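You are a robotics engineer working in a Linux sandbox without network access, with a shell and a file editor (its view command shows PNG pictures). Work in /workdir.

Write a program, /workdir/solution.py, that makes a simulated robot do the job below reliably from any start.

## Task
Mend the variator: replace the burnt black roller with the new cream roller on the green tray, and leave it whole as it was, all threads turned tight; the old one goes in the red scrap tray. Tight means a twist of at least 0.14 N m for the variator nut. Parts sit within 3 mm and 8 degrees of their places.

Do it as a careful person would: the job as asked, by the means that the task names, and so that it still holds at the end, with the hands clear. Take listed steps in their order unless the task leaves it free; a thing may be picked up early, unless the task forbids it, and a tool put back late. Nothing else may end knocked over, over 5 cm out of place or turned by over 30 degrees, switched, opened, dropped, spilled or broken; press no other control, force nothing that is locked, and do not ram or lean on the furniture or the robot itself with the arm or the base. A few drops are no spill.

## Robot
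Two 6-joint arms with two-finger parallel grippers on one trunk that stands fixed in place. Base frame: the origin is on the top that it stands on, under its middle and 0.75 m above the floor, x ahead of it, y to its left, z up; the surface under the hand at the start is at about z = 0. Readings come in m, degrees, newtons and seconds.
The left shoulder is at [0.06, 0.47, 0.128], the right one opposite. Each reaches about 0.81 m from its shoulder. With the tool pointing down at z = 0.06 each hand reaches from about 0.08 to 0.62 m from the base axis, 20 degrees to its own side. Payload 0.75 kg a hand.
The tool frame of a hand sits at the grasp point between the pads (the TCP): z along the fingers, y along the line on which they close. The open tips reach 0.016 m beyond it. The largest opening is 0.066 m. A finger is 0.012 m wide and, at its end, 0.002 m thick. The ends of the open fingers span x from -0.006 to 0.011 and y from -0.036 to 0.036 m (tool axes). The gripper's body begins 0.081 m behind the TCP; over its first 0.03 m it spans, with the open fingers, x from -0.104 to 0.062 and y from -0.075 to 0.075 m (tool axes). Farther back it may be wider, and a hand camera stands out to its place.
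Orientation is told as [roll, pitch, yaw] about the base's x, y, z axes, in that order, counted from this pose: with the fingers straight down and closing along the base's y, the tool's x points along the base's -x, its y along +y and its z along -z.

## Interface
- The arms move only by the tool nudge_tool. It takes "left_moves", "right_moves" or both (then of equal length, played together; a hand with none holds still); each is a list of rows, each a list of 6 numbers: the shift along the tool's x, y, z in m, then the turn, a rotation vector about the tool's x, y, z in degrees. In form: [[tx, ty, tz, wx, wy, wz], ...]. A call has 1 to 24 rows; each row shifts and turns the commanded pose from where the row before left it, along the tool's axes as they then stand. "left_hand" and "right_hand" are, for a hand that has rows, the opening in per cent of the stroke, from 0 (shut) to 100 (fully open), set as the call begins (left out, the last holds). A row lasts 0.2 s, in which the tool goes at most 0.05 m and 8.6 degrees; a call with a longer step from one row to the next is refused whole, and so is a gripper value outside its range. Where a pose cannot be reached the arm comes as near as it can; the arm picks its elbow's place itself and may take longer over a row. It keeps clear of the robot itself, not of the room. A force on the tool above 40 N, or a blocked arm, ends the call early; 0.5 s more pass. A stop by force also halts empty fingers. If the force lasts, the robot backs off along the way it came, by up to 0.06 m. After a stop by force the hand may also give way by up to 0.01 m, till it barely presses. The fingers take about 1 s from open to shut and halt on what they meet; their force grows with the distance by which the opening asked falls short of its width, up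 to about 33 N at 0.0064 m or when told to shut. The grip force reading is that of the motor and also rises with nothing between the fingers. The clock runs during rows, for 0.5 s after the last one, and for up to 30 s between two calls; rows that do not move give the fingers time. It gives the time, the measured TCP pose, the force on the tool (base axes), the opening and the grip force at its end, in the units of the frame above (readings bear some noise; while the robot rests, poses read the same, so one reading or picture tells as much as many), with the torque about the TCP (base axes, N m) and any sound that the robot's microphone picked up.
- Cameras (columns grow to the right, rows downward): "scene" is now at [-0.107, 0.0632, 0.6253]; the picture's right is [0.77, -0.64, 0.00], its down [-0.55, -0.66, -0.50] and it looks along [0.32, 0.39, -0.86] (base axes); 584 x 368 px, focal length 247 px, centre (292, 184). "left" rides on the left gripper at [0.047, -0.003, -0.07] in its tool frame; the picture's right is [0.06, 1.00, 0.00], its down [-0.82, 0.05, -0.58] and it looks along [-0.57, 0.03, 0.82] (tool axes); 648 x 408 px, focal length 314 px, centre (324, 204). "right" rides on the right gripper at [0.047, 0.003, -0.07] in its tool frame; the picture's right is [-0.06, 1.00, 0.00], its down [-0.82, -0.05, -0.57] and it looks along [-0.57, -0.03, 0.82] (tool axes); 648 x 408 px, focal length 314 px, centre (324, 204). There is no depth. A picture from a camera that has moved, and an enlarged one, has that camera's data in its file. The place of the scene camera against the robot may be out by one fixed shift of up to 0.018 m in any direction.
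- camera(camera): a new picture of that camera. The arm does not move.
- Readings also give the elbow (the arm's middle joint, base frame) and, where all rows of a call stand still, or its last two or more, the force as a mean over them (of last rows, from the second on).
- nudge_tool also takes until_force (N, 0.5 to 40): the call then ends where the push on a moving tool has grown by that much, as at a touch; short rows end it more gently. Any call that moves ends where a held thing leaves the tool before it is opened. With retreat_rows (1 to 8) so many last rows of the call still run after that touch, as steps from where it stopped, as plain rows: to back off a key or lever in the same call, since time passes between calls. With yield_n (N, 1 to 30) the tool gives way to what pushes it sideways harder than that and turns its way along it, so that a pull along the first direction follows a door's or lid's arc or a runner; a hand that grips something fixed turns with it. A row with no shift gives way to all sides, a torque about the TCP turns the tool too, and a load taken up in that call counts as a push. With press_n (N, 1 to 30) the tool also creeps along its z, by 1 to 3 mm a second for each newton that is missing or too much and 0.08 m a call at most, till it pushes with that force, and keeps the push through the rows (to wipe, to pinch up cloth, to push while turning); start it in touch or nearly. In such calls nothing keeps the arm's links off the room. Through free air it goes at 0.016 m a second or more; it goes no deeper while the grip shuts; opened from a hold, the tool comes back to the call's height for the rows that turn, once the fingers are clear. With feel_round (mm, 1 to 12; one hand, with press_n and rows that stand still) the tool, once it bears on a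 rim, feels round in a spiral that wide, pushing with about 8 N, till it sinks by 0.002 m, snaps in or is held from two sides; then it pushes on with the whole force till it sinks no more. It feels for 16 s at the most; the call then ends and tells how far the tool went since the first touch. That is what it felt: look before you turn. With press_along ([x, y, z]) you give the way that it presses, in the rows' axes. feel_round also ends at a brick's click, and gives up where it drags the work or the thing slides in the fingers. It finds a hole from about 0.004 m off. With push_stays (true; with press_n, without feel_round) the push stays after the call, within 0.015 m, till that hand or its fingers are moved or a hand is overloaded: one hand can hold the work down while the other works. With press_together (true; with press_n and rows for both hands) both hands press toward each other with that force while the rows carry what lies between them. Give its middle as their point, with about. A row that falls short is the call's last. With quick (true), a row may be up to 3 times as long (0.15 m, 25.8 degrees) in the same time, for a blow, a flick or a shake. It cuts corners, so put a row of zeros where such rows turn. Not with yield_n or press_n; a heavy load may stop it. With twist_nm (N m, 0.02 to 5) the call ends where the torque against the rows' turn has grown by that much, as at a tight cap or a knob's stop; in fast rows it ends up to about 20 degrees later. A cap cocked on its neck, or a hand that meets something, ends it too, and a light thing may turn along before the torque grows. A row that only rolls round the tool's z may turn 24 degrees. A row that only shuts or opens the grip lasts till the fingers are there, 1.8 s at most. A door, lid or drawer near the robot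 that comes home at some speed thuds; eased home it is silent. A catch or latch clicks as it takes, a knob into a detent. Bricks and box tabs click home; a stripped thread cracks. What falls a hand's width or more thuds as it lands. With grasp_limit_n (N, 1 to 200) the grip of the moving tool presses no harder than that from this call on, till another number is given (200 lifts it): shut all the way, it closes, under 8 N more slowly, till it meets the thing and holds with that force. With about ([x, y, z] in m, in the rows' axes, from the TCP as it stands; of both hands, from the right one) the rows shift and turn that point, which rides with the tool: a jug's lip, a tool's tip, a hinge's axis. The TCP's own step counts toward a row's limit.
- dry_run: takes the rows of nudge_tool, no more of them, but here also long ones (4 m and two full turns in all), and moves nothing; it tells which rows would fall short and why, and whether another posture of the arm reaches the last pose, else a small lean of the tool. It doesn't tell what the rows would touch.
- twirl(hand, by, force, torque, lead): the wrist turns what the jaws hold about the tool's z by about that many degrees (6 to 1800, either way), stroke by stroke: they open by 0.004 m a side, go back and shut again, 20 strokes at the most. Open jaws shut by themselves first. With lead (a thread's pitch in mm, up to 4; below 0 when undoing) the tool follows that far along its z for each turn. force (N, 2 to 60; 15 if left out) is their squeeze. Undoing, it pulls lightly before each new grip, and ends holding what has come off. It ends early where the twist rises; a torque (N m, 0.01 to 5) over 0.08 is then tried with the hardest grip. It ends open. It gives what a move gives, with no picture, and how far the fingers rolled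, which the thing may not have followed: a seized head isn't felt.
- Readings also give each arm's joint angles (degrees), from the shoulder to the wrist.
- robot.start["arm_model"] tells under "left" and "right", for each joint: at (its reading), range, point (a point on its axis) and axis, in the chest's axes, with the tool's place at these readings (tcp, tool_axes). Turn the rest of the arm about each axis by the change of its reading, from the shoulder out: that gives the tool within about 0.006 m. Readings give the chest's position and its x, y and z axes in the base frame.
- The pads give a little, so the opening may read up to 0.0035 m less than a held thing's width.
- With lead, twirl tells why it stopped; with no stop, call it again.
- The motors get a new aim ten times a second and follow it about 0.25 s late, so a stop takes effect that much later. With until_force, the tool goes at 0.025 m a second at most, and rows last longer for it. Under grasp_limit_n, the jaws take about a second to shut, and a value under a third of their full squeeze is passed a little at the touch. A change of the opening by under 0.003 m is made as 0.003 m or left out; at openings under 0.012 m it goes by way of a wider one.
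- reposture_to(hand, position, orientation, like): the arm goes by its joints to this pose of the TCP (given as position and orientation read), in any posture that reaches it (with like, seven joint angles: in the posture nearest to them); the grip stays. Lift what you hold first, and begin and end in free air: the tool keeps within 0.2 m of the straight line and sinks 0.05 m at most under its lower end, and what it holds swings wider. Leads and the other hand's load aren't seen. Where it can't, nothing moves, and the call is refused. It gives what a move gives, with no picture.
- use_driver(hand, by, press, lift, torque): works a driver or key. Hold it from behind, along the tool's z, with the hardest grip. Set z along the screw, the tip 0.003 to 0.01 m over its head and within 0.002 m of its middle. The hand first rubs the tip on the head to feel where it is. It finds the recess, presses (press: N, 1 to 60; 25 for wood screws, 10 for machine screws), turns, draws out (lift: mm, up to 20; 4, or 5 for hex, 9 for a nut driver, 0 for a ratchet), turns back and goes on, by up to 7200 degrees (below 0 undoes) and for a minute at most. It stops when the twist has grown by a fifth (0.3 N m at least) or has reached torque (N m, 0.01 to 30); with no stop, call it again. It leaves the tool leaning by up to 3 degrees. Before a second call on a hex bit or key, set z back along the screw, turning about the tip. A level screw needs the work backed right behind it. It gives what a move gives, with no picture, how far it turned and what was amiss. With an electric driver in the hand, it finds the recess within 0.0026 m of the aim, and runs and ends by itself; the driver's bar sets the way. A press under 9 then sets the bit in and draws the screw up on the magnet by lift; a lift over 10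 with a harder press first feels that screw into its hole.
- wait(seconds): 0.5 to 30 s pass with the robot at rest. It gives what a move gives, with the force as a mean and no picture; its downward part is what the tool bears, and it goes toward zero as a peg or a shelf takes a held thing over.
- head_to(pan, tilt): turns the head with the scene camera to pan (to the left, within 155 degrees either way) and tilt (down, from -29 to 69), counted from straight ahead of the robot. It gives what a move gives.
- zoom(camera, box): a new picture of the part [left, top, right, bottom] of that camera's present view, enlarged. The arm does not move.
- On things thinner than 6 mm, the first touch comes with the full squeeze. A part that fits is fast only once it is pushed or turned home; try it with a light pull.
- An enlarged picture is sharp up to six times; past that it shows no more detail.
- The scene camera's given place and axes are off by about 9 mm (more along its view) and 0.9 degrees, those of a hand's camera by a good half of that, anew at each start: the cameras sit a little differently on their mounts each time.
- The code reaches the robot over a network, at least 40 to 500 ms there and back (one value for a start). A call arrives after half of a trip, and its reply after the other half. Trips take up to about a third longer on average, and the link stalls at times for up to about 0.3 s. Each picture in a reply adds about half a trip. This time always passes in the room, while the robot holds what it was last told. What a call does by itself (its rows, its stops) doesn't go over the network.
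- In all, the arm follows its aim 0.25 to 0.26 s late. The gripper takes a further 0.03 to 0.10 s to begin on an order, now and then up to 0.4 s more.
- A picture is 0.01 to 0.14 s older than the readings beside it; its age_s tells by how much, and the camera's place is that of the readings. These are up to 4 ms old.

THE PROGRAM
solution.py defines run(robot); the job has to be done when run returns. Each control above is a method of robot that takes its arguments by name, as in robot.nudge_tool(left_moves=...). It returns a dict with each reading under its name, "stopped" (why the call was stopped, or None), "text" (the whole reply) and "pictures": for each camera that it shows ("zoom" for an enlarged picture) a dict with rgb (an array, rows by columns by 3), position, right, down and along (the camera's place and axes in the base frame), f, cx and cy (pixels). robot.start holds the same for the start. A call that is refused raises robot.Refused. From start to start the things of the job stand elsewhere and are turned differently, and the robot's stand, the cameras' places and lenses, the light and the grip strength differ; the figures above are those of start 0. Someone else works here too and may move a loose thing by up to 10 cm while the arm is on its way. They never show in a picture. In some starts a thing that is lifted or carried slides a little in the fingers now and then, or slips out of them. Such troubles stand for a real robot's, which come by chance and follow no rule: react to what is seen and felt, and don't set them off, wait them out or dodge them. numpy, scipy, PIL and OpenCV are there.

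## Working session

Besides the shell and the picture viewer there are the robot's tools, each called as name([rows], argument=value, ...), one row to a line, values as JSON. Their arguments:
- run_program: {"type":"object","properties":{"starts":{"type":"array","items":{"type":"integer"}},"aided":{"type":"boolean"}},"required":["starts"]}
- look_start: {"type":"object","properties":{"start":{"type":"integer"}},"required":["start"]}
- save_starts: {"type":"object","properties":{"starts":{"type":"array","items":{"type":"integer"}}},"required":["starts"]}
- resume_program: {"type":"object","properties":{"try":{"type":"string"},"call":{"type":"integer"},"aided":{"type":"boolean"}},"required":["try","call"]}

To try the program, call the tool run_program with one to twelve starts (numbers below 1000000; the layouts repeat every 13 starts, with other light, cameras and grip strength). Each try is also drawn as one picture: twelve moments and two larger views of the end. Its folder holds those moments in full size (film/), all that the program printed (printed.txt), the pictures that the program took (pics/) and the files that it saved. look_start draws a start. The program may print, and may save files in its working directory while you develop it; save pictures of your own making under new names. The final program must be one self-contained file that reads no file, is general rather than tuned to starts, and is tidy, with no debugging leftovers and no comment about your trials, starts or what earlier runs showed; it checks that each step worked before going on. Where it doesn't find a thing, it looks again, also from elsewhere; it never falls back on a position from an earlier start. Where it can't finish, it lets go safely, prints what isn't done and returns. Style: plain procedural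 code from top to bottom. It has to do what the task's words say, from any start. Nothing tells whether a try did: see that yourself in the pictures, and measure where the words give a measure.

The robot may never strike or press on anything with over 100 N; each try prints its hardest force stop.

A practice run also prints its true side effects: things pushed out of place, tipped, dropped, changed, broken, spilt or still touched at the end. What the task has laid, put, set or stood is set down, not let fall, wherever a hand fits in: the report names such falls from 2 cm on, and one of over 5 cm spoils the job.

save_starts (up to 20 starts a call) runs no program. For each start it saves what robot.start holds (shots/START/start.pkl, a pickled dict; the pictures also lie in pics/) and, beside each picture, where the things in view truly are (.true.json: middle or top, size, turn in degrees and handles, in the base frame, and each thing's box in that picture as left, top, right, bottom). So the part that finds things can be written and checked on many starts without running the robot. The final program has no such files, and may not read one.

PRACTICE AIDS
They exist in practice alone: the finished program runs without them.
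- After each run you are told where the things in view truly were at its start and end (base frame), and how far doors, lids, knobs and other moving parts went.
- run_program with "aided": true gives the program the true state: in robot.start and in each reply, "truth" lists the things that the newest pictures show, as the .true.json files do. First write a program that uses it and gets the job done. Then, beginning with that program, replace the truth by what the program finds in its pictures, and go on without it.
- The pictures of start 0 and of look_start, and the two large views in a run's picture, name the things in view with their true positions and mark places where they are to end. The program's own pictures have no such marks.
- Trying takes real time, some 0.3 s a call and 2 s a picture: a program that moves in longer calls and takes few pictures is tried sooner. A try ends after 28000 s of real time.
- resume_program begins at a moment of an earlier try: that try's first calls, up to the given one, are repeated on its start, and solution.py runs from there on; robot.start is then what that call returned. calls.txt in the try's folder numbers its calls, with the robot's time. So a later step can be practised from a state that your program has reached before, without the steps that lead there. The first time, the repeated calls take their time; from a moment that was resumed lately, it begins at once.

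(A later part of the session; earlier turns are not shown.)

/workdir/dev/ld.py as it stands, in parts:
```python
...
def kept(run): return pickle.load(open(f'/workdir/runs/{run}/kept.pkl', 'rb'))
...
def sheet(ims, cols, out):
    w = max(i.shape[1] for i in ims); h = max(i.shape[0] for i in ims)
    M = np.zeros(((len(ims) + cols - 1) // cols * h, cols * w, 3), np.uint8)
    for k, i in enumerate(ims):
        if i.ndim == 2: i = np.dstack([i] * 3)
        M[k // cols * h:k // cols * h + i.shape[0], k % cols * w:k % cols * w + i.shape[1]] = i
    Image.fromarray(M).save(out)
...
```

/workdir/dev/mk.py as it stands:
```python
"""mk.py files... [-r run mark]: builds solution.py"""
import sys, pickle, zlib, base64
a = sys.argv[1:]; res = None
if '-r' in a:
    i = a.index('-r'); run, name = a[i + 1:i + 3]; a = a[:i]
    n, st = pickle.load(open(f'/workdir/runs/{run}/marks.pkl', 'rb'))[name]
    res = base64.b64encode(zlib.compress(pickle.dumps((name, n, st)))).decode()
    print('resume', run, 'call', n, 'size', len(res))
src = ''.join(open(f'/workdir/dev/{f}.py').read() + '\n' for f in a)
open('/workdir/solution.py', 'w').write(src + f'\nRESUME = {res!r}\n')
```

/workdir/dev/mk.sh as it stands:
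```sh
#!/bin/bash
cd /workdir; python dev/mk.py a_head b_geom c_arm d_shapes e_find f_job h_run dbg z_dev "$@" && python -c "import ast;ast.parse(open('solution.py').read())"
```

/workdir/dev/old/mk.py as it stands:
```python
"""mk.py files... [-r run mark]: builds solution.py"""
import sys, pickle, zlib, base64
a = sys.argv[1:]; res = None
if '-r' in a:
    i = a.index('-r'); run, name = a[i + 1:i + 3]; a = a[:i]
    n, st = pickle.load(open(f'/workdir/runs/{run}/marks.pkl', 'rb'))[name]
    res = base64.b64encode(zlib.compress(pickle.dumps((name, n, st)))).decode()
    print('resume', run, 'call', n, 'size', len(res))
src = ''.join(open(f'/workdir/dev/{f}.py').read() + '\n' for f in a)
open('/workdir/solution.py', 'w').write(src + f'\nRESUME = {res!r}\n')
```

run_program(starts=[13,14,15,16,17,18,19,20], aided=true)

```text
start 13: the program ran to its end; ended at 591 s after 512 calls; force stops 0; side effects: none; picture: runs/028_start13/film.png
truly, at the start (base frame, m): variator pulley on its stand middle [0.315, 0.287, 0.045], turned -69.0 degrees; cream roller middle [0.209, 0.096, 0.014], turned -172.0 degrees; ramp plate middle [0.315, 0.287, 0.057], turned -69.0 degrees; spacer collar middle [0.315, 0.287, 0.069], turned -69.0 degrees; variator nut middle [0.315, 0.287, 0.08], turned -69.0 degrees; scrap top [0.326, 0.139, 0.004], turned -93.0 degrees; clutch pressure plate middle [0.49, -0.328, 0.017], turned -80.0 degrees; cardboard scrap middle [0.53, -0.541, 0.001], turned -90.0 degrees; blue flat screwdriver middle [0.545, -0.361, 0.009], turned 93.0 degrees; worn brake shoe middle [0.475, -0.31, 0.013], turned 38.0 degrees; emery stick middle [0.394, -0.27, 0.003], turned 8.0 degrees; gear lever middle [0.629, -0.365, 0.026], turned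 -88.0 degrees; primary gear middle [0.666, -0.446, 0.059], turned -12.0 degrees; starter motor middle [0.661, -0.363, 0.036], turned -117.0 degrees; clutch plate middle [0.618, -0.29, 0.039], turned -72.0 degrees; float bowl middle [0.425, -0.187, 0.018], turned -120.0 degrees
truly, at the end (base frame, m): variator pulley on its stand middle [0.315, 0.287, 0.045], turned -69.0 degrees; cream roller middle [0.327, 0.254, 0.04], turned -69.0 degrees; cream roller middle [0.302, 0.32, 0.04], turned 111.0 degrees; cream roller middle [0.28, 0.292, 0.04], turned 171.0 degrees; cream roller middle [0.209, 0.096, 0.014], turned -172.0 degrees; ramp plate middle [0.211, 0.291, 0.029], turned -78.0 degrees; spacer collar middle [0.259, 0.399, 0.005], turned -53.0 degrees; variator nut middle [0.235, 0.193, 0.007], turned -27.0 degrees; burnt black roller middle [0.292, 0.259, 0.04], turned -129.0 degrees; scrap top [0.326, 0.139, 0.004], turned -93.0 degrees; clutch pressure plate middle [0.49, -0.328, 0.017], turned -80.0 degrees; cardboard scrap middle [0.53, -0.541, 0.001], turned -90.0 degrees; blue flat screwdriver middle [0.545, -0.361, 0.009], turned 93.0 degrees; worn brake shoe middle [0.475, -0.31, 0.013], turned 38.0 degrees; emery stick middle [0.394, -0.27, 0.003], turned 8.0 degrees; gear lever middle [0.629, -0.365, 0.026], turned -88.0 degrees
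truly, parts that move: choke lever turns from 0 (shut) to 45 (open) degrees: -0 at the start, -0 to -0 on the way, -0 at the end
Could not take off the nut yet: the nut slipped out of the fingers
Could not take off the ramp plate yet: the plate slipped out of the fingers
Could not take off the ramp plate yet: the plate is nowhere to be seen
Could not take off the ramp plate yet: the plate is nowhere to be seen
Could not take off the ramp plate yet: the plate is nowhere to be seen
Could not take off the ramp plate yet: the plate is nowhere to be seen
GAVE UP

start 14: the program ran to its end; ended at 380 s after 308 calls; force stops 0; side effects: none; picture: runs/028_start14/film.png
truly, at the start (base frame, m): variator pulley on its stand middle [0.305, 0.31, 0.045], turned -86.0 degrees; cream roller middle [0.207, 0.102, 0.014], turned 156.0 degrees; ramp plate middle [0.305, 0.31, 0.057], turned -86.0 degrees; variator nut middle [0.305, 0.31, 0.08], turned -86.0 degrees; scrap top [0.359, 0.154, 0.004], turned -173.0 degrees; clutch pressure plate middle [0.49, -0.328, 0.017], turned -80.0 degrees; cardboard scrap middle [0.53, -0.541, 0.001], turned -90.0 degrees; blue flat screwdriver middle [0.545, -0.361, 0.009], turned 93.0 degrees; worn brake shoe middle [0.475, -0.31, 0.013], turned 38.0 degrees; emery stick middle [0.394, -0.27, 0.003], turned 8.0 degrees; gear lever middle [0.629, -0.365, 0.026], turned -88.0 degrees; primary gear middle [0.666, -0.446, 0.059], turned -12.0 degrees; green wire middle [0.461, 0.581, 0.078]; starter motor middle [0.661, -0.363, 0.036], turned -117.0 degrees; clutch plate middle [0.618, -0.29, 0.039], turned -72.0 degrees; float bowl middle [0.425, -0.187, 0.018], turned -120.0 degrees
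truly, at the end (base frame, m): variator pulley on its stand middle [0.305, 0.31, 0.045], turned -86.0 degrees; cream roller middle [0.308, 0.275, 0.04], turned -86.0 degrees; cream roller middle [0.337, 0.295, 0.04], turned -26.0 degrees; cream roller middle [0.334, 0.331, 0.04], turned 34.0 degrees; cream roller middle [0.302, 0.346, 0.04], turned 94.0 degrees; cream roller middle [0.273, 0.326, 0.04], turned 154.0 degrees; cream roller middle [0.207, 0.102, 0.014], turned 156.0 degrees; ramp plate middle [0.2, 0.299, 0.028], turned -86.0 degrees; spacer collar middle [0.178, 0.239, 0.005], turned -101.0 degrees; variator nut middle [0.261, 0.429, 0.007], turned -164.0 degrees; burnt black roller middle [0.276, 0.29, 0.04], turned -146.0 degrees; scrap top [0.359, 0.154, 0.004], turned -173.0 degrees; clutch pressure plate middle [0.49, -0.328, 0.017], turned -80.0 degrees; cardboard scrap middle [0.53, -0.541, 0.001], turned -90.0 degrees; blue flat screwdriver middle [0.545, -0.361, 0.009], turned 93.0 degrees; worn brake shoe middle [0.475, -0.31, 0.013], turned 38.0 degrees
Could not take off the nut yet: the nut slipped out of the fingers
Could not take off the ramp plate yet: the plate slipped out of the fingers
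Could not take off the ramp plate yet: the plate is not where it was
Could not take off the ramp plate yet: the fingers did not close on the plate
Could not take off the ramp plate yet: the fingers did not close on the plate
Could not take off the ramp plate yet: the fingers did not close on the plate
GAVE UP

start 15: the program ran to its end; ended at 643 s after 529 calls; force stops 0; side effects: none; picture: runs/028_start15/film.png
truly, at the start (base frame, m): variator pulley on its stand middle [0.29, 0.28, 0.045], turned -89.0 degrees; cream roller middle [0.208, 0.126, 0.014], turned -155.0 degrees; ramp plate middle [0.29, 0.28, 0.057], turned -89.0 degrees; spacer collar middle [0.29, 0.28, 0.069], turned -89.0 degrees; variator nut middle [0.29, 0.28, 0.08], turned -89.0 degrees; scrap top [0.351, 0.14, 0.004], turned 97.0 degrees; clutch pressure plate middle [0.49, -0.328, 0.017], turned -80.0 degrees; cardboard scrap middle [0.53, -0.541, 0.001], turned -90.0 degrees; blue flat screwdriver middle [0.545, -0.361, 0.009], turned 93.0 degrees; worn brake shoe middle [0.475, -0.31, 0.013], turned 38.0 degrees; emery stick middle [0.394, -0.27, 0.003], turned 8.0 degrees; gear lever middle [0.629, -0.365, 0.026], turned -88.0 degrees; primary gear middle [0.666, -0.446, 0.059], turned -12.0 degrees; starter motor middle [0.661, -0.363, 0.036], turned -117.0 degrees; clutch plate middle [0.618, -0.29, 0.039], turned -72.0 degrees; float bowl middle [0.425, -0.187, 0.018], turned -120.0 degrees
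truly, at the end (base frame, m): variator pulley on its stand middle [0.29, 0.28, 0.045], turned -89.0 degrees; cream roller middle [0.291, 0.244, 0.04], turned -89.0 degrees; cream roller middle [0.321, 0.263, 0.04], turned -29.0 degrees; cream roller middle [0.32, 0.298, 0.04], turned 31.0 degrees; cream roller middle [0.289, 0.316, 0.04], turned 91.0 degrees; cream roller middle [0.259, 0.297, 0.04], turned 151.0 degrees; cream roller middle [0.208, 0.126, 0.014], turned -155.0 degrees; ramp plate middle [0.161, 0.279, 0.015], turned -110.0 degrees; spacer collar middle [0.25, 0.398, 0.005], turned -70.0 degrees; variator nut middle [0.173, 0.229, 0.007], turned -41.0 degrees; burnt black roller middle [0.362, 0.041, 0.008], turned 21.0 degrees; scrap top [0.351, 0.14, 0.004], turned 97.0 degrees; clutch pressure plate middle [0.49, -0.328, 0.017], turned -80.0 degrees; cardboard scrap middle [0.53, -0.541, 0.001], turned -90.0 degrees; blue flat screwdriver middle [0.545, -0.361, 0.009], turned 93.0 degrees; worn brake shoe middle [0.475, -0.31, 0.013], turned 38.0 degrees
truly, parts that move: choke lever turns from 0 (shut) to 45 (open) degrees: -0 at the start, -0 to -0 on the way, -0 at the end
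Could not take off the nut yet: the nut slipped out of the fingers
Could not take off the ramp plate yet: the plate slipped out of the fingers
Could not put the burnt roller in the scrap tray yet: the old roller slipped out of the fingers
Could not put the burnt roller in the scrap tray yet: the old roller is nowhere to be seen
Could not put the burnt roller in the scrap tray yet: the old roller is not where it was
Could not put the burnt roller in the scrap tray yet: the old roller is nowhere to be seen
Could not put the burnt roller in the scrap tray yet: the old roller is nowhere to be seen
GAVE UP

start 16: the program ran to its end; ended at 590 s after 513 calls; force stops 0; side effects: none; picture: runs/028_start16/film.png
truly, at the start (base frame, m): variator pulley on its stand middle [0.159, 0.274, 0.045], turned -101.0 degrees; ramp plate middle [0.159, 0.274, 0.057], turned -101.0 degrees; variator nut middle [0.159, 0.274, 0.08], turned -101.0 degrees; scrap top [0.337, 0.14, 0.004], turned -101.0 degrees; clutch pressure plate middle [0.49, -0.328, 0.017], turned -80.0 degrees; cardboard scrap middle [0.53, -0.541, 0.001], turned -90.0 degrees; blue flat screwdriver middle [0.545, -0.361, 0.009], turned 93.0 degrees; worn brake shoe middle [0.475, -0.31, 0.013], turned 38.0 degrees; green wire middle [0.461, 0.581, 0.078]; emery stick middle [0.394, -0.27, 0.003], turned 8.0 degrees; gear lever middle [0.629, -0.365, 0.026], turned -88.0 degrees; primary gear middle [0.666, -0.446, 0.059], turned -12.0 degrees; starter motor middle [0.661, -0.363, 0.036], turned -117.0 degrees; steel brake shoe middle [0.517, 0.22, 0.051], turned 45.0 degrees; clutch plate middle [0.618, -0.29, 0.039], turned -72.0 degrees; float bowl middle [0.425, -0.187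, 0.018], turned -120.0 degrees
truly, at the end (base frame, m): variator pulley on its stand middle [0.159, 0.274, 0.045], turned -101.0 degrees; cream roller middle [0.153, 0.239, 0.04], turned -101.0 degrees; cream roller middle [0.186, 0.251, 0.04], turned -41.0 degrees; cream roller middle [0.193, 0.286, 0.04], turned 19.0 degrees; cream roller middle [0.166, 0.309, 0.04], turned 79.0 degrees; cream roller middle [0.133, 0.298, 0.04], turned 139.0 degrees; ramp plate middle [0.232, 0.349, 0.029], turned -85.0 degrees; spacer collar middle [0.28, 0.245, 0.005], turned -84.0 degrees; variator nut middle [0.12, 0.154, 0.007], turned -40.0 degrees; burnt black roller middle [0.126, 0.263, 0.04], turned -161.0 degrees; scrap top [0.337, 0.14, 0.004], turned -101.0 degrees; clutch pressure plate middle [0.49, -0.328, 0.017], turned -80.0 degrees; cardboard scrap middle [0.53, -0.541, 0.001], turned -90.0 degrees; blue flat screwdriver middle [0.545, -0.361, 0.009], turned 93.0 degrees; green wire middle [0.461, 0.581, 0.078]; worn brake shoe middle [0.475, -0.31, 0.013], turned 38.0 degrees
Could not take off the nut yet: the nut slipped out of the fingers
Could not take off the ramp plate yet: the plate slipped out of the fingers
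Could not take off the ramp plate yet: the plate is nowhere to be seen
Could not take off the ramp plate yet: the plate is nowhere to be seen
Could not take off the ramp plate yet: the plate is nowhere to be seen
Could not take off the ramp plate yet: the plate is nowhere to be seen
GAVE UP

start 17: the program ran to its end; ended at 642 s after 458 calls; force stops 0; side effects: va worn was dropped, not set down; picture: runs/028_start17/film.png
truly, at the start (base frame, m): variator pulley on its stand middle [0.253, 0.335, 0.045], turned -36.0 degrees; cream roller middle [0.213, 0.112, 0.014], turned 148.0 degrees; ramp plate middle [0.253, 0.335, 0.057], turned -36.0 degrees; variator nut middle [0.253, 0.335, 0.08], turned -36.0 degrees; scrap top [0.352, 0.177, 0.004], turned -77.0 degrees; clutch pressure plate middle [0.49, -0.328, 0.017], turned -80.0 degrees; cardboard scrap middle [0.53, -0.541, 0.001], turned -90.0 degrees; blue flat screwdriver middle [0.545, -0.361, 0.009], turned 93.0 degrees; worn brake shoe middle [0.475, -0.31, 0.013], turned 38.0 degrees; emery stick middle [0.394, -0.27, 0.003], turned 8.0 degrees; gear lever middle [0.629, -0.365, 0.026], turned -88.0 degrees; primary gear middle [0.666, -0.446, 0.059], turned -12.0 degrees; starter motor middle [0.661, -0.363, 0.036], turned -117.0 degrees; clutch plate middle [0.618, -0.29, 0.039], turned -72.0 degrees; float bowl middle [0.425, -0.187, 0.018], turned -120.0 degrees; finned cylinder middle [0.688, -0.445, 0.022], turned 105.0 degrees
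truly, at the end (base frame, m): variator pulley on its stand middle [0.253, 0.335, 0.045], turned -36.0 degrees; cream roller middle [0.282, 0.314, 0.04], turned -36.0 degrees; cream roller middle [0.285, 0.35, 0.04], turned 24.0 degrees; cream roller middle [0.256, 0.37, 0.04], turned 84.0 degrees; cream roller middle [0.224, 0.356, 0.04], turned 144.0 degrees; cream roller middle [0.221, 0.321, 0.04], turned -156.0 degrees; cream roller middle [0.25, 0.3, 0.04], turned -96.0 degrees; ramp plate middle [0.15, 0.245, 0.015], turned -57.0 degrees; spacer collar middle [0.27, 0.461, 0.005], turned -4.0 degrees; burnt black roller middle [0.348, 0.176, 0.014], turned -15.0 degrees; scrap top [0.352, 0.176, 0.004], turned -77.0 degrees; clutch pressure plate middle [0.49, -0.328, 0.017], turned -80.0 degrees; cardboard scrap middle [0.53, -0.541, 0.001], turned -90.0 degrees; blue flat screwdriver middle [0.545, -0.361, 0.009], turned 93.0 degrees; worn brake shoe middle [0.475, -0.31, 0.013], turned 38.0 degrees; emery stick middle [0.394, -0.27, 0.003], turned 8.0 degrees
Could not take off the nut yet: the nut slipped out of the fingers
Could not take off the ramp plate yet: the plate slipped out of the fingers
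Could not take off the ramp plate yet: the plate slipped out of the fingers
Could not put the burnt roller in the scrap tray yet: the old roller slipped out of the fingers
Could not fit the new roller yet: the new roller slipped out of the fingers
Could not put on the ramp plate yet: the plate slipped out of the fingers
Could not put on the ramp plate yet: the fingers did not close on the plate
Could not put on the ramp plate yet: the fingers did not close on the plate
Could not put on the ramp plate yet: the fingers did not close on the plate
Could not put on the ramp plate yet: the fingers did not close on the plate
GAVE UP

start 18: the program ran to its end; ended at 410 s after 302 calls; force stops 0; side effects: none; picture: runs/028_start18/film.png
truly, at the start (base frame, m): variator pulley on its stand middle [0.224, 0.309, 0.045], turned -53.0 degrees; cream roller middle [0.223, 0.099, 0.014], turned -163.0 degrees; ramp plate middle [0.224, 0.309, 0.057], turned -53.0 degrees; variator nut middle [0.224, 0.309, 0.08], turned -53.0 degrees; scrap top [0.334, 0.145, 0.004], turned -89.0 degrees; clutch pressure plate middle [0.49, -0.328, 0.017], turned -80.0 degrees; cardboard scrap middle [0.53, -0.541, 0.001], turned -90.0 degrees; blue flat screwdriver middle [0.545, -0.361, 0.009], turned 93.0 degrees; worn brake shoe middle [0.475, -0.31, 0.013], turned 38.0 degrees; emery stick middle [0.394, -0.27, 0.003], turned 8.0 degrees; gear lever middle [0.629, -0.365, 0.026], turned -88.0 degrees; primary gear middle [0.666, -0.446, 0.059], turned -12.0 degrees; starter motor middle [0.661, -0.363, 0.036], turned -117.0 degrees; clutch plate middle [0.618, -0.29, 0.039], turned -72.0 degrees; float bowl middle [0.425, -0.187, 0.018], turned -120.0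 degrees; finned cylinder middle [0.688, -0.445, 0.022], turned 105.0 degrees
truly, at the end (base frame, m): variator pulley on its stand middle [0.224, 0.309, 0.045], turned -53.0 degrees; cream roller middle [0.245, 0.281, 0.04], turned -53.0 degrees; cream roller middle [0.259, 0.314, 0.04], turned 7.0 degrees; cream roller middle [0.238, 0.342, 0.04], turned 67.0 degrees; cream roller middle [0.202, 0.337, 0.04], turned 127.0 degrees; cream roller middle [0.189, 0.304, 0.04], turned -173.0 degrees; cream roller middle [0.223, 0.099, 0.014], turned -163.0 degrees; ramp plate middle [0.26, 0.409, 0.028], turned -47.0 degrees; spacer collar middle [0.104, 0.272, 0.005], turned -86.0 degrees; variator nut middle [0.141, 0.186, 0.007], turned 22.0 degrees; burnt black roller middle [0.21, 0.276, 0.04], turned -113.0 degrees; scrap top [0.334, 0.145, 0.004], turned -89.0 degrees; clutch pressure plate middle [0.49, -0.328, 0.017], turned -80.0 degrees; cardboard scrap middle [0.53, -0.541, 0.001], turned -90.0 degrees; blue flat screwdriver middle [0.545, -0.361, 0.009], turned 93.0 degrees; worn brake shoe middle [0.475, -0.31, 0.013], turned 38.0 degrees
truly, parts that move: fuel tap lever turns from 0 (shut) to 90 (open) degrees: 0 at the start, 0 to 0 on the way, 0 at the end
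Could not take off the nut yet: the nut slipped out of the fingers
Could not take off the ramp plate yet: the plate slipped out of the fingers
Could not take off the ramp plate yet: the plate is not where it was
Could not take off the ramp plate yet: the plate is not where it was
Could not take off the ramp plate yet: the plate is not where it was
Could not take off the ramp plate yet: the plate is not where it was
GAVE UP

start 19: the program ran to its end; ended at 336 s after 278 calls; force stops 0; side effects: none; picture: runs/028_start19/film.png
truly, at the start (base frame, m): variator pulley on its stand middle [0.265, 0.294, 0.045], turned -80.0 degrees; cream roller middle [0.244, 0.13, 0.014], turned -178.0 degrees; ramp plate middle [0.265, 0.294, 0.057], turned -80.0 degrees; spacer collar middle [0.265, 0.294, 0.069], turned -80.0 degrees; variator nut middle [0.265, 0.294, 0.08], turned -80.0 degrees; scrap top [0.358, 0.145, 0.004], turned -78.0 degrees; clutch pressure plate middle [0.49, -0.328, 0.017], turned -80.0 degrees; cardboard scrap middle [0.53, -0.541, 0.001], turned -90.0 degrees; blue flat screwdriver middle [0.545, -0.361, 0.009], turned 93.0 degrees; worn brake shoe middle [0.475, -0.31, 0.013], turned 38.0 degrees; emery stick middle [0.394, -0.27, 0.003], turned 8.0 degrees; gear lever middle [0.629, -0.365, 0.026], turned -88.0 degrees; primary gear middle [0.666, -0.446, 0.059], turned -12.0 degrees; starter motor middle [0.661, -0.363, 0.036], turned -117.0 degrees; clutch plate middle [0.618, -0.29, 0.039], turned -72.0 degrees; float bowl middle [0.425, -0.187, 0.018], turned -120.0 degrees
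truly, at the end (base frame, m): variator pulley on its stand middle [0.265, 0.294, 0.045], turned -80.0 degrees; cream roller middle [0.271, 0.259, 0.04], turned -80.0 degrees; cream roller middle [0.298, 0.282, 0.04], turned -20.0 degrees; cream roller middle [0.292, 0.317, 0.04], turned 40.0 degrees; cream roller middle [0.259, 0.329, 0.04], turned 100.0 degrees; cream roller middle [0.231, 0.307, 0.04], turned 160.0 degrees; cream roller middle [0.244, 0.13, 0.014], turned -178.0 degrees; ramp plate middle [0.183, 0.238, 0.03], turned -97.0 degrees; spacer collar middle [0.3, 0.413, 0.005], turned -52.0 degrees; variator nut middle [0.13, 0.292, 0.007], turned -69.0 degrees; burnt black roller middle [0.236, 0.27, 0.04], turned -141.0 degrees; scrap top [0.358, 0.145, 0.004], turned -78.0 degrees; clutch pressure plate middle [0.49, -0.328, 0.017], turned -80.0 degrees; cardboard scrap middle [0.53, -0.541, 0.001], turned -90.0 degrees; blue flat screwdriver middle [0.545, -0.361, 0.009], turned 93.0 degrees; worn brake shoe middle [0.475, -0.31, 0.013], turned 38.0 degrees
truly, parts that move: fuel tap lever turns from 0 (shut) to 90 (open) degrees: 0 at the start, 0 to 0 on the way, 0 at the end
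Could not take off the nut yet: the nut slipped out of the fingers
Could not take off the ramp plate yet: the plate slipped out of the fingers
Could not take off the ramp plate yet: the plate is not where it was
Could not take off the ramp plate yet: the plate is not where it was
Could not take off the ramp plate yet: the plate is not where it was
Could not take off the ramp plate yet: the plate is not where it was
GAVE UP

start 20: the program ran to its end; ended at 661 s after 542 calls; force stops 0; side effects: va worn was dropped, not set down; picture: runs/028_start20/film.png
truly, at the start (base frame, m): variator pulley on its stand middle [0.3, 0.346, 0.045], turned -86.0 degrees; cream roller middle [0.225, 0.081, 0.014], turned -166.0 degrees; ramp plate middle [0.3, 0.346, 0.057], turned -86.0 degrees; variator nut middle [0.3, 0.346, 0.08], turned -86.0 degrees; scrap top [0.363, 0.151, 0.004], turned -88.0 degrees; clutch pressure plate middle [0.49, -0.328, 0.017], turned -80.0 degrees; cardboard scrap middle [0.53, -0.541, 0.001], turned -90.0 degrees; blue flat screwdriver middle [0.545, -0.361, 0.009], turned 93.0 degrees; worn brake shoe middle [0.475, -0.31, 0.013], turned 38.0 degrees; emery stick middle [0.394, -0.27, 0.003], turned 8.0 degrees; gear lever middle [0.629, -0.365, 0.026], turned -88.0 degrees; primary gear middle [0.666, -0.446, 0.059], turned -12.0 degrees; starter motor middle [0.661, -0.363, 0.036], turned -117.0 degrees; clutch plate middle [0.618, -0.29, 0.039], turned -72.0 degrees; float bowl middle [0.425, -0.187, 0.018], turned -120.0 degrees; finned cylinder middle [0.688, -0.445, 0.022], turned 105.0 degrees
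truly, at the end (base frame, m): variator pulley on its stand middle [0.3, 0.346, 0.045], turned -86.0 degrees; cream roller middle [0.303, 0.311, 0.04], turned -86.0 degrees; cream roller middle [0.332, 0.331, 0.04], turned -26.0 degrees; cream roller middle [0.297, 0.381, 0.04], turned 94.0 degrees; cream roller middle [0.268, 0.361, 0.04], turned 154.0 degrees; cream roller middle [0.225, 0.081, 0.014], turned -166.0 degrees; ramp plate middle [0.194, 0.305, 0.014], turned -89.0 degrees; spacer collar middle [0.3, 0.468, 0.005], turned -55.0 degrees; variator nut middle [0.285, 0.229, 0.007], turned -18.0 degrees; burnt black roller middle [0.354, 0.171, 0.012], turned -1.0 degrees; scrap top [0.363, 0.152, 0.004], turned -89.0 degrees; clutch pressure plate middle [0.49, -0.328, 0.017], turned -80.0 degrees; cardboard scrap middle [0.53, -0.541, 0.001], turned -90.0 degrees; blue flat screwdriver middle [0.545, -0.361, 0.009], turned 93.0 degrees; worn brake shoe middle [0.475, -0.31, 0.013], turned 38.0 degrees; emery stick middle [0.394, -0.27, 0.003], turned 8.0 degrees
truly, parts that move: choke lever turns from 0 (shut) to 45 (open) degrees: -0 at the start, -0 to -0 on the way, -0 at the end
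Could not take off the nut yet: the nut slipped out of the fingers
Could not take off the ramp plate yet: the plate slipped out of the fingers
Could not put the burnt roller in the scrap tray yet: the old roller slipped out of the fingers
Could not put the burnt roller in the scrap tray yet: the old roller is nowhere to be seen
Could not put the burnt roller in the scrap tray yet: the old roller is nowhere to be seen
Could not put the burnt roller in the scrap tray yet: the old roller is nowhere to be seen
Could not put the burnt roller in the scrap tray yet: the old roller is nowhere to be seen
GAVE UP
```

```bash
cd /workdir; for n in 13 14 15 16 17 18 19 20; do echo "== $n"; grep -E -A3 "^DROP" runs/028_start$n/log.txt | grep -E "^DROP" ; grep -E -A1 "^TROUBLE" runs/028_start$n/log.txt | python3 -c "
import sys,re
L=sys.stdin.read().split('\n'); prev=None
for a,b in zip(L,L[1:]):
    if a.startswith('TROUBLE'):
        k='ramp plate' if 'plate' in a else 'nut' if 'nut' in a else 'burnt black roller' if 'old' in a else 'collar' if 'collar' in a else 'cream roller'
        o=(a[8:], re.findall(k+r' (\[[^;]*);',b))
        if o!=prev: print('  ',*o)
        prev=o
"; done; python - <<'EOF'
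exec(open('/workdir/dev/ld.py').read())
ims=[]
for n in (13,14,15,16,17,18,19,20):
    K=kept(f'028_start{n}')
    p=[k for k in K if k['rgb'].shape[1]==584][-1]
    ims.append(cv2.resize(np.ascontiguousarray(p['rgb'][60:300,130:450]),None,fx=1.5,fy=1.5,interpolation=cv2.INTER_CUBIC))
sheet(ims,4,'/tmp/a.png')
EOF
```

```text
== 13
DROP nut [237.7, 194.8, 109.6] axis [316.7, 288.8, 0.0]
DROP plate [260.4, 289.6, 108.2] axis [316.9, 288.7, 0.0]
   take off the nut the nut slipped out of the fingers ['[235.0, 193.0, 7.0] -27.0 0']
   take off the ramp plate the plate slipped out of the fingers ['[211.0, 291.0, 29.0] -78.0 25']
   take off the ramp plate the plate is nowhere to be seen ['[211.0, 291.0, 29.0] -78.0 25']
== 14
DROP nut [305.1, 313.3, 85.4] axis [305.2, 313.2, 0.0]
DROP plate [250.8, 303.5, 109.3] axis [303.5, 313.6, 0.0]
   take off the nut the nut slipped out of the fingers ['[305.0, 311.0, 91.0] 162.0 0']
   take off the ramp plate the plate slipped out of the fingers ['[200.0, 299.0, 28.0] -86.0 24']
   take off the ramp plate the plate is not where it was ['[200.0, 299.0, 28.0] -86.0 24']
   take off the ramp plate the fingers did not close on the plate ['[200.0, 299.0, 28.0] -86.0 24']
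== 15
DROP nut [180.9, 230.8, 110.3] axis [293.3, 283.0, 0.0]
DROP plate [266.4, 282.0, 108.7] axis [293.4, 283.3, 0.0]
DROP old roller [350.9, 145.3, 103.4] axis [293.7, 283.5, 0.0]
   take off the nut the nut slipped out of the fingers ['[173.0, 229.0, 7.0] -41.0 0']
   take off the ramp plate the plate slipped out of the fingers ['[161.0, 279.0, 15.0] -110.0 8']
   put the burnt roller in the scrap tray the old roller slipped out of the fingers ['[362.0, 41.0, 8.0] 21.0 180']
   put the burnt roller in the scrap tray the old roller is nowhere to be seen ['[362.0, 41.0, 8.0] 21.0 180']
   put the burnt roller in the scrap tray the old roller is not where it was ['[362.0, 41.0, 8.0] 21.0 180']
   put the burnt roller in the scrap tray the old roller is nowhere to be seen ['[362.0, 41.0, 8.0] 21.0 180']
== 16
DROP nut [122.0, 162.1, 88.7] axis [157.8, 279.6, 0.0]
DROP plate [196.1, 317.9, 111.6] axis [158.8, 280.4, 0.0]
   take off the nut the nut slipped out of the fingers ['[120.0, 154.0, 7.0] -40.0 0']
   take off the ramp plate the plate slipped out of the fingers ['[232.0, 349.0, 29.0] -85.0 25']
   take off the ramp plate the plate is nowhere to be seen ['[232.0, 349.0, 29.0] -85.0 25']
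== 17
DROP nut [168.2, 266.6, 108.0] axis [251.6, 335.6, 0.0]
DROP plate [247.7, 337.7, 105.9] axis [252.2, 335.7, 0.0]
DROP old roller [347.0, 179.9, 102.7] axis [252.0, 336.4, 0.0]
DROP new roller [247.8, 297.4, 102.3] axis [251.6, 335.9, 0.0]
DROP plate [148.4, 233.6, 109.8] axis [251.8, 336.0, 0.0]
   take off the nut the nut slipped out of the fingers ['[156.0, 289.0, 7.0] 32.0 0']
   take off the ramp plate the plate slipped out of the fingers ['[253.0, 335.0, 57.0] -37.0 0']
   take off the ramp plate the plate slipped out of the fingers ['[253.0, 335.0, 57.0] -41.0 0']
   put the burnt roller in the scrap tray the old roller slipped out of the fingers ['[348.0, 176.0, 14.0] -15.0 90']
   fit the new roller the new roller slipped out of the fingers ['[282.0, 314.0, 40.0] -36.0 90', '[256.0, 370.0, 40.0] 84.0 90', '[224.0, 356.0, 40.0] 144.0 90', '[221.0, 321.0, 40.0] -156.0 90', '[323.0, 243.0, 10.0] 141.0 90']
   put on the ramp plate the plate slipped out of the fingers ['[150.0, 245.0, 15.0] -57.0 8']
   put on the ramp plate the fingers did not close on the plate ['[150.0, 245.0, 15.0] -57.0 8']
== 18
DROP nut [168.6, 196.2, 107.1] axis [219.5, 305.0, 0.0]
DROP plate [230.5, 327.7, 110.8] axis [220.3, 305.3, 0.0]
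   take off the nut the nut slipped out of the fingers ['[141.0, 186.0, 7.0] 22.0 0']
   take off the ramp plate the plate slipped out of the fingers ['[260.0, 409.0, 28.0] -47.0 24']
   take off the ramp plate the plate is not where it was ['[260.0, 409.0, 28.0] -47.0 24']
== 19
DROP nut [140.2, 270.3, 110.9] axis [264.2, 288.6, 0.0]
DROP plate [197.3, 244.0, 108.7] axis [264.3, 288.4, 0.0]
   take off the nut the nut slipped out of the fingers ['[142.0, 280.0, 7.0] -41.0 0']
   take off the ramp plate the plate slipped out of the fingers ['[183.0, 238.0, 30.0] -97.0 26']
   take off the ramp plate the plate is not where it was ['[183.0, 238.0, 30.0] -97.0 26']
== 20
DROP nut [285.4, 224.1, 108.7] axis [301.5, 344.6, 0.0]
DROP plate [277.9, 333.0, 108.7] axis [301.5, 343.8, 0.0]
DROP old roller [355.2, 147.0, 103.0] axis [301.6, 342.4, 0.0]
   take off the nut the nut slipped out of the fingers ['[285.0, 229.0, 7.0] -18.0 0']
   take off the ramp plate the plate slipped out of the fingers ['[194.0, 305.0, 14.0] -89.0 8']
   put the burnt roller in the scrap tray the old roller slipped out of the fingers ['[354.0, 171.0, 12.0] -1.0 0']
   put the burnt roller in the scrap tray the old roller is nowhere to be seen ['[354.0, 171.0, 12.0] -1.0 0']
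```

View /tmp/a.png

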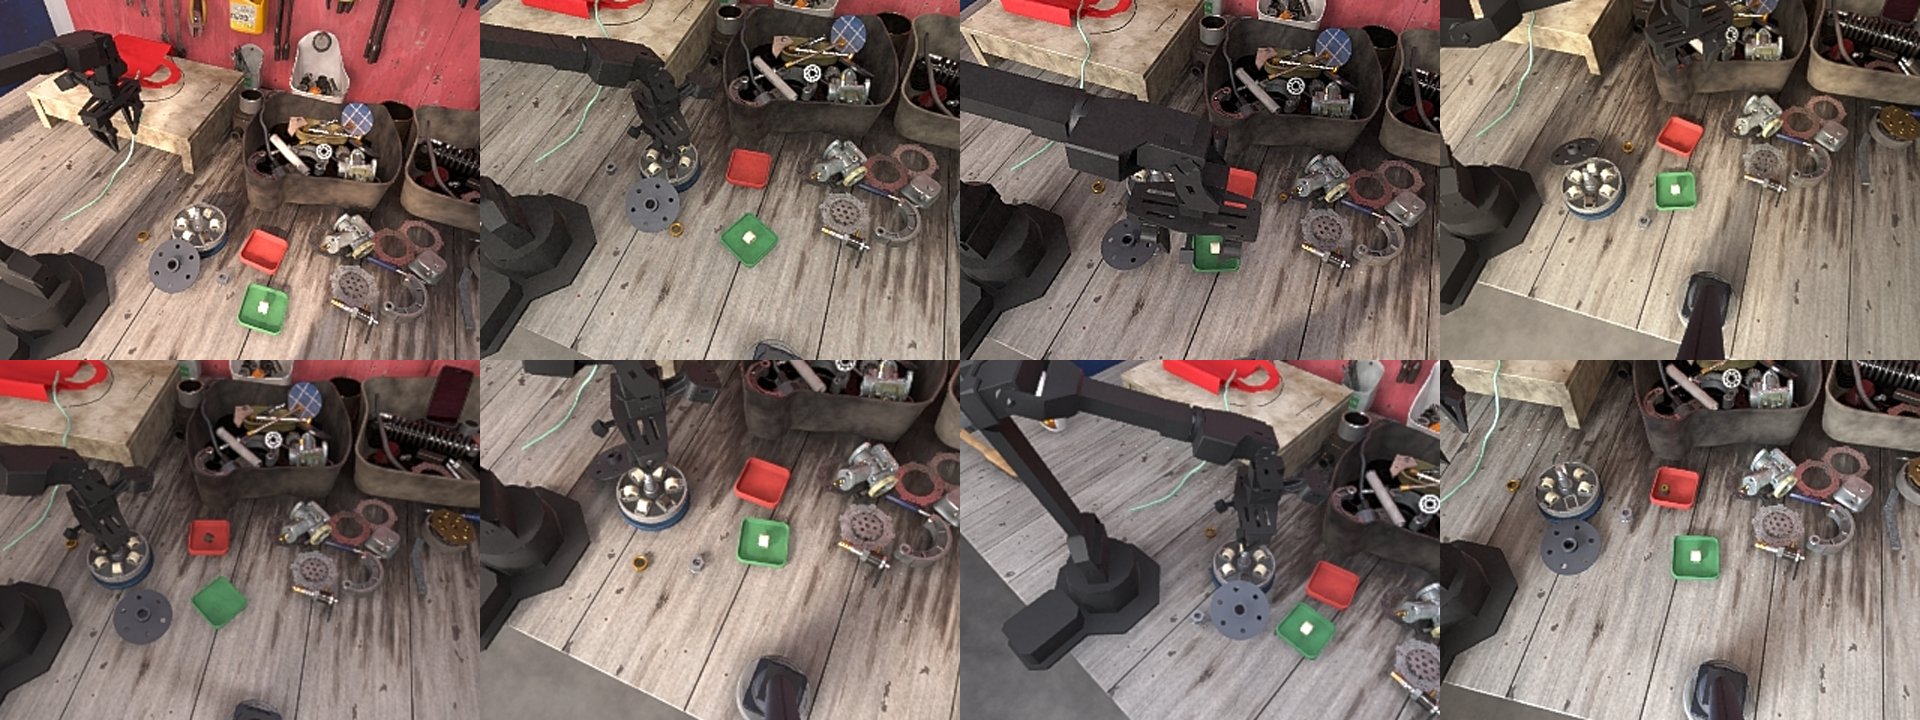

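```bash
cd /workdir; dev/mk.sh
```

```text
(no output)
```

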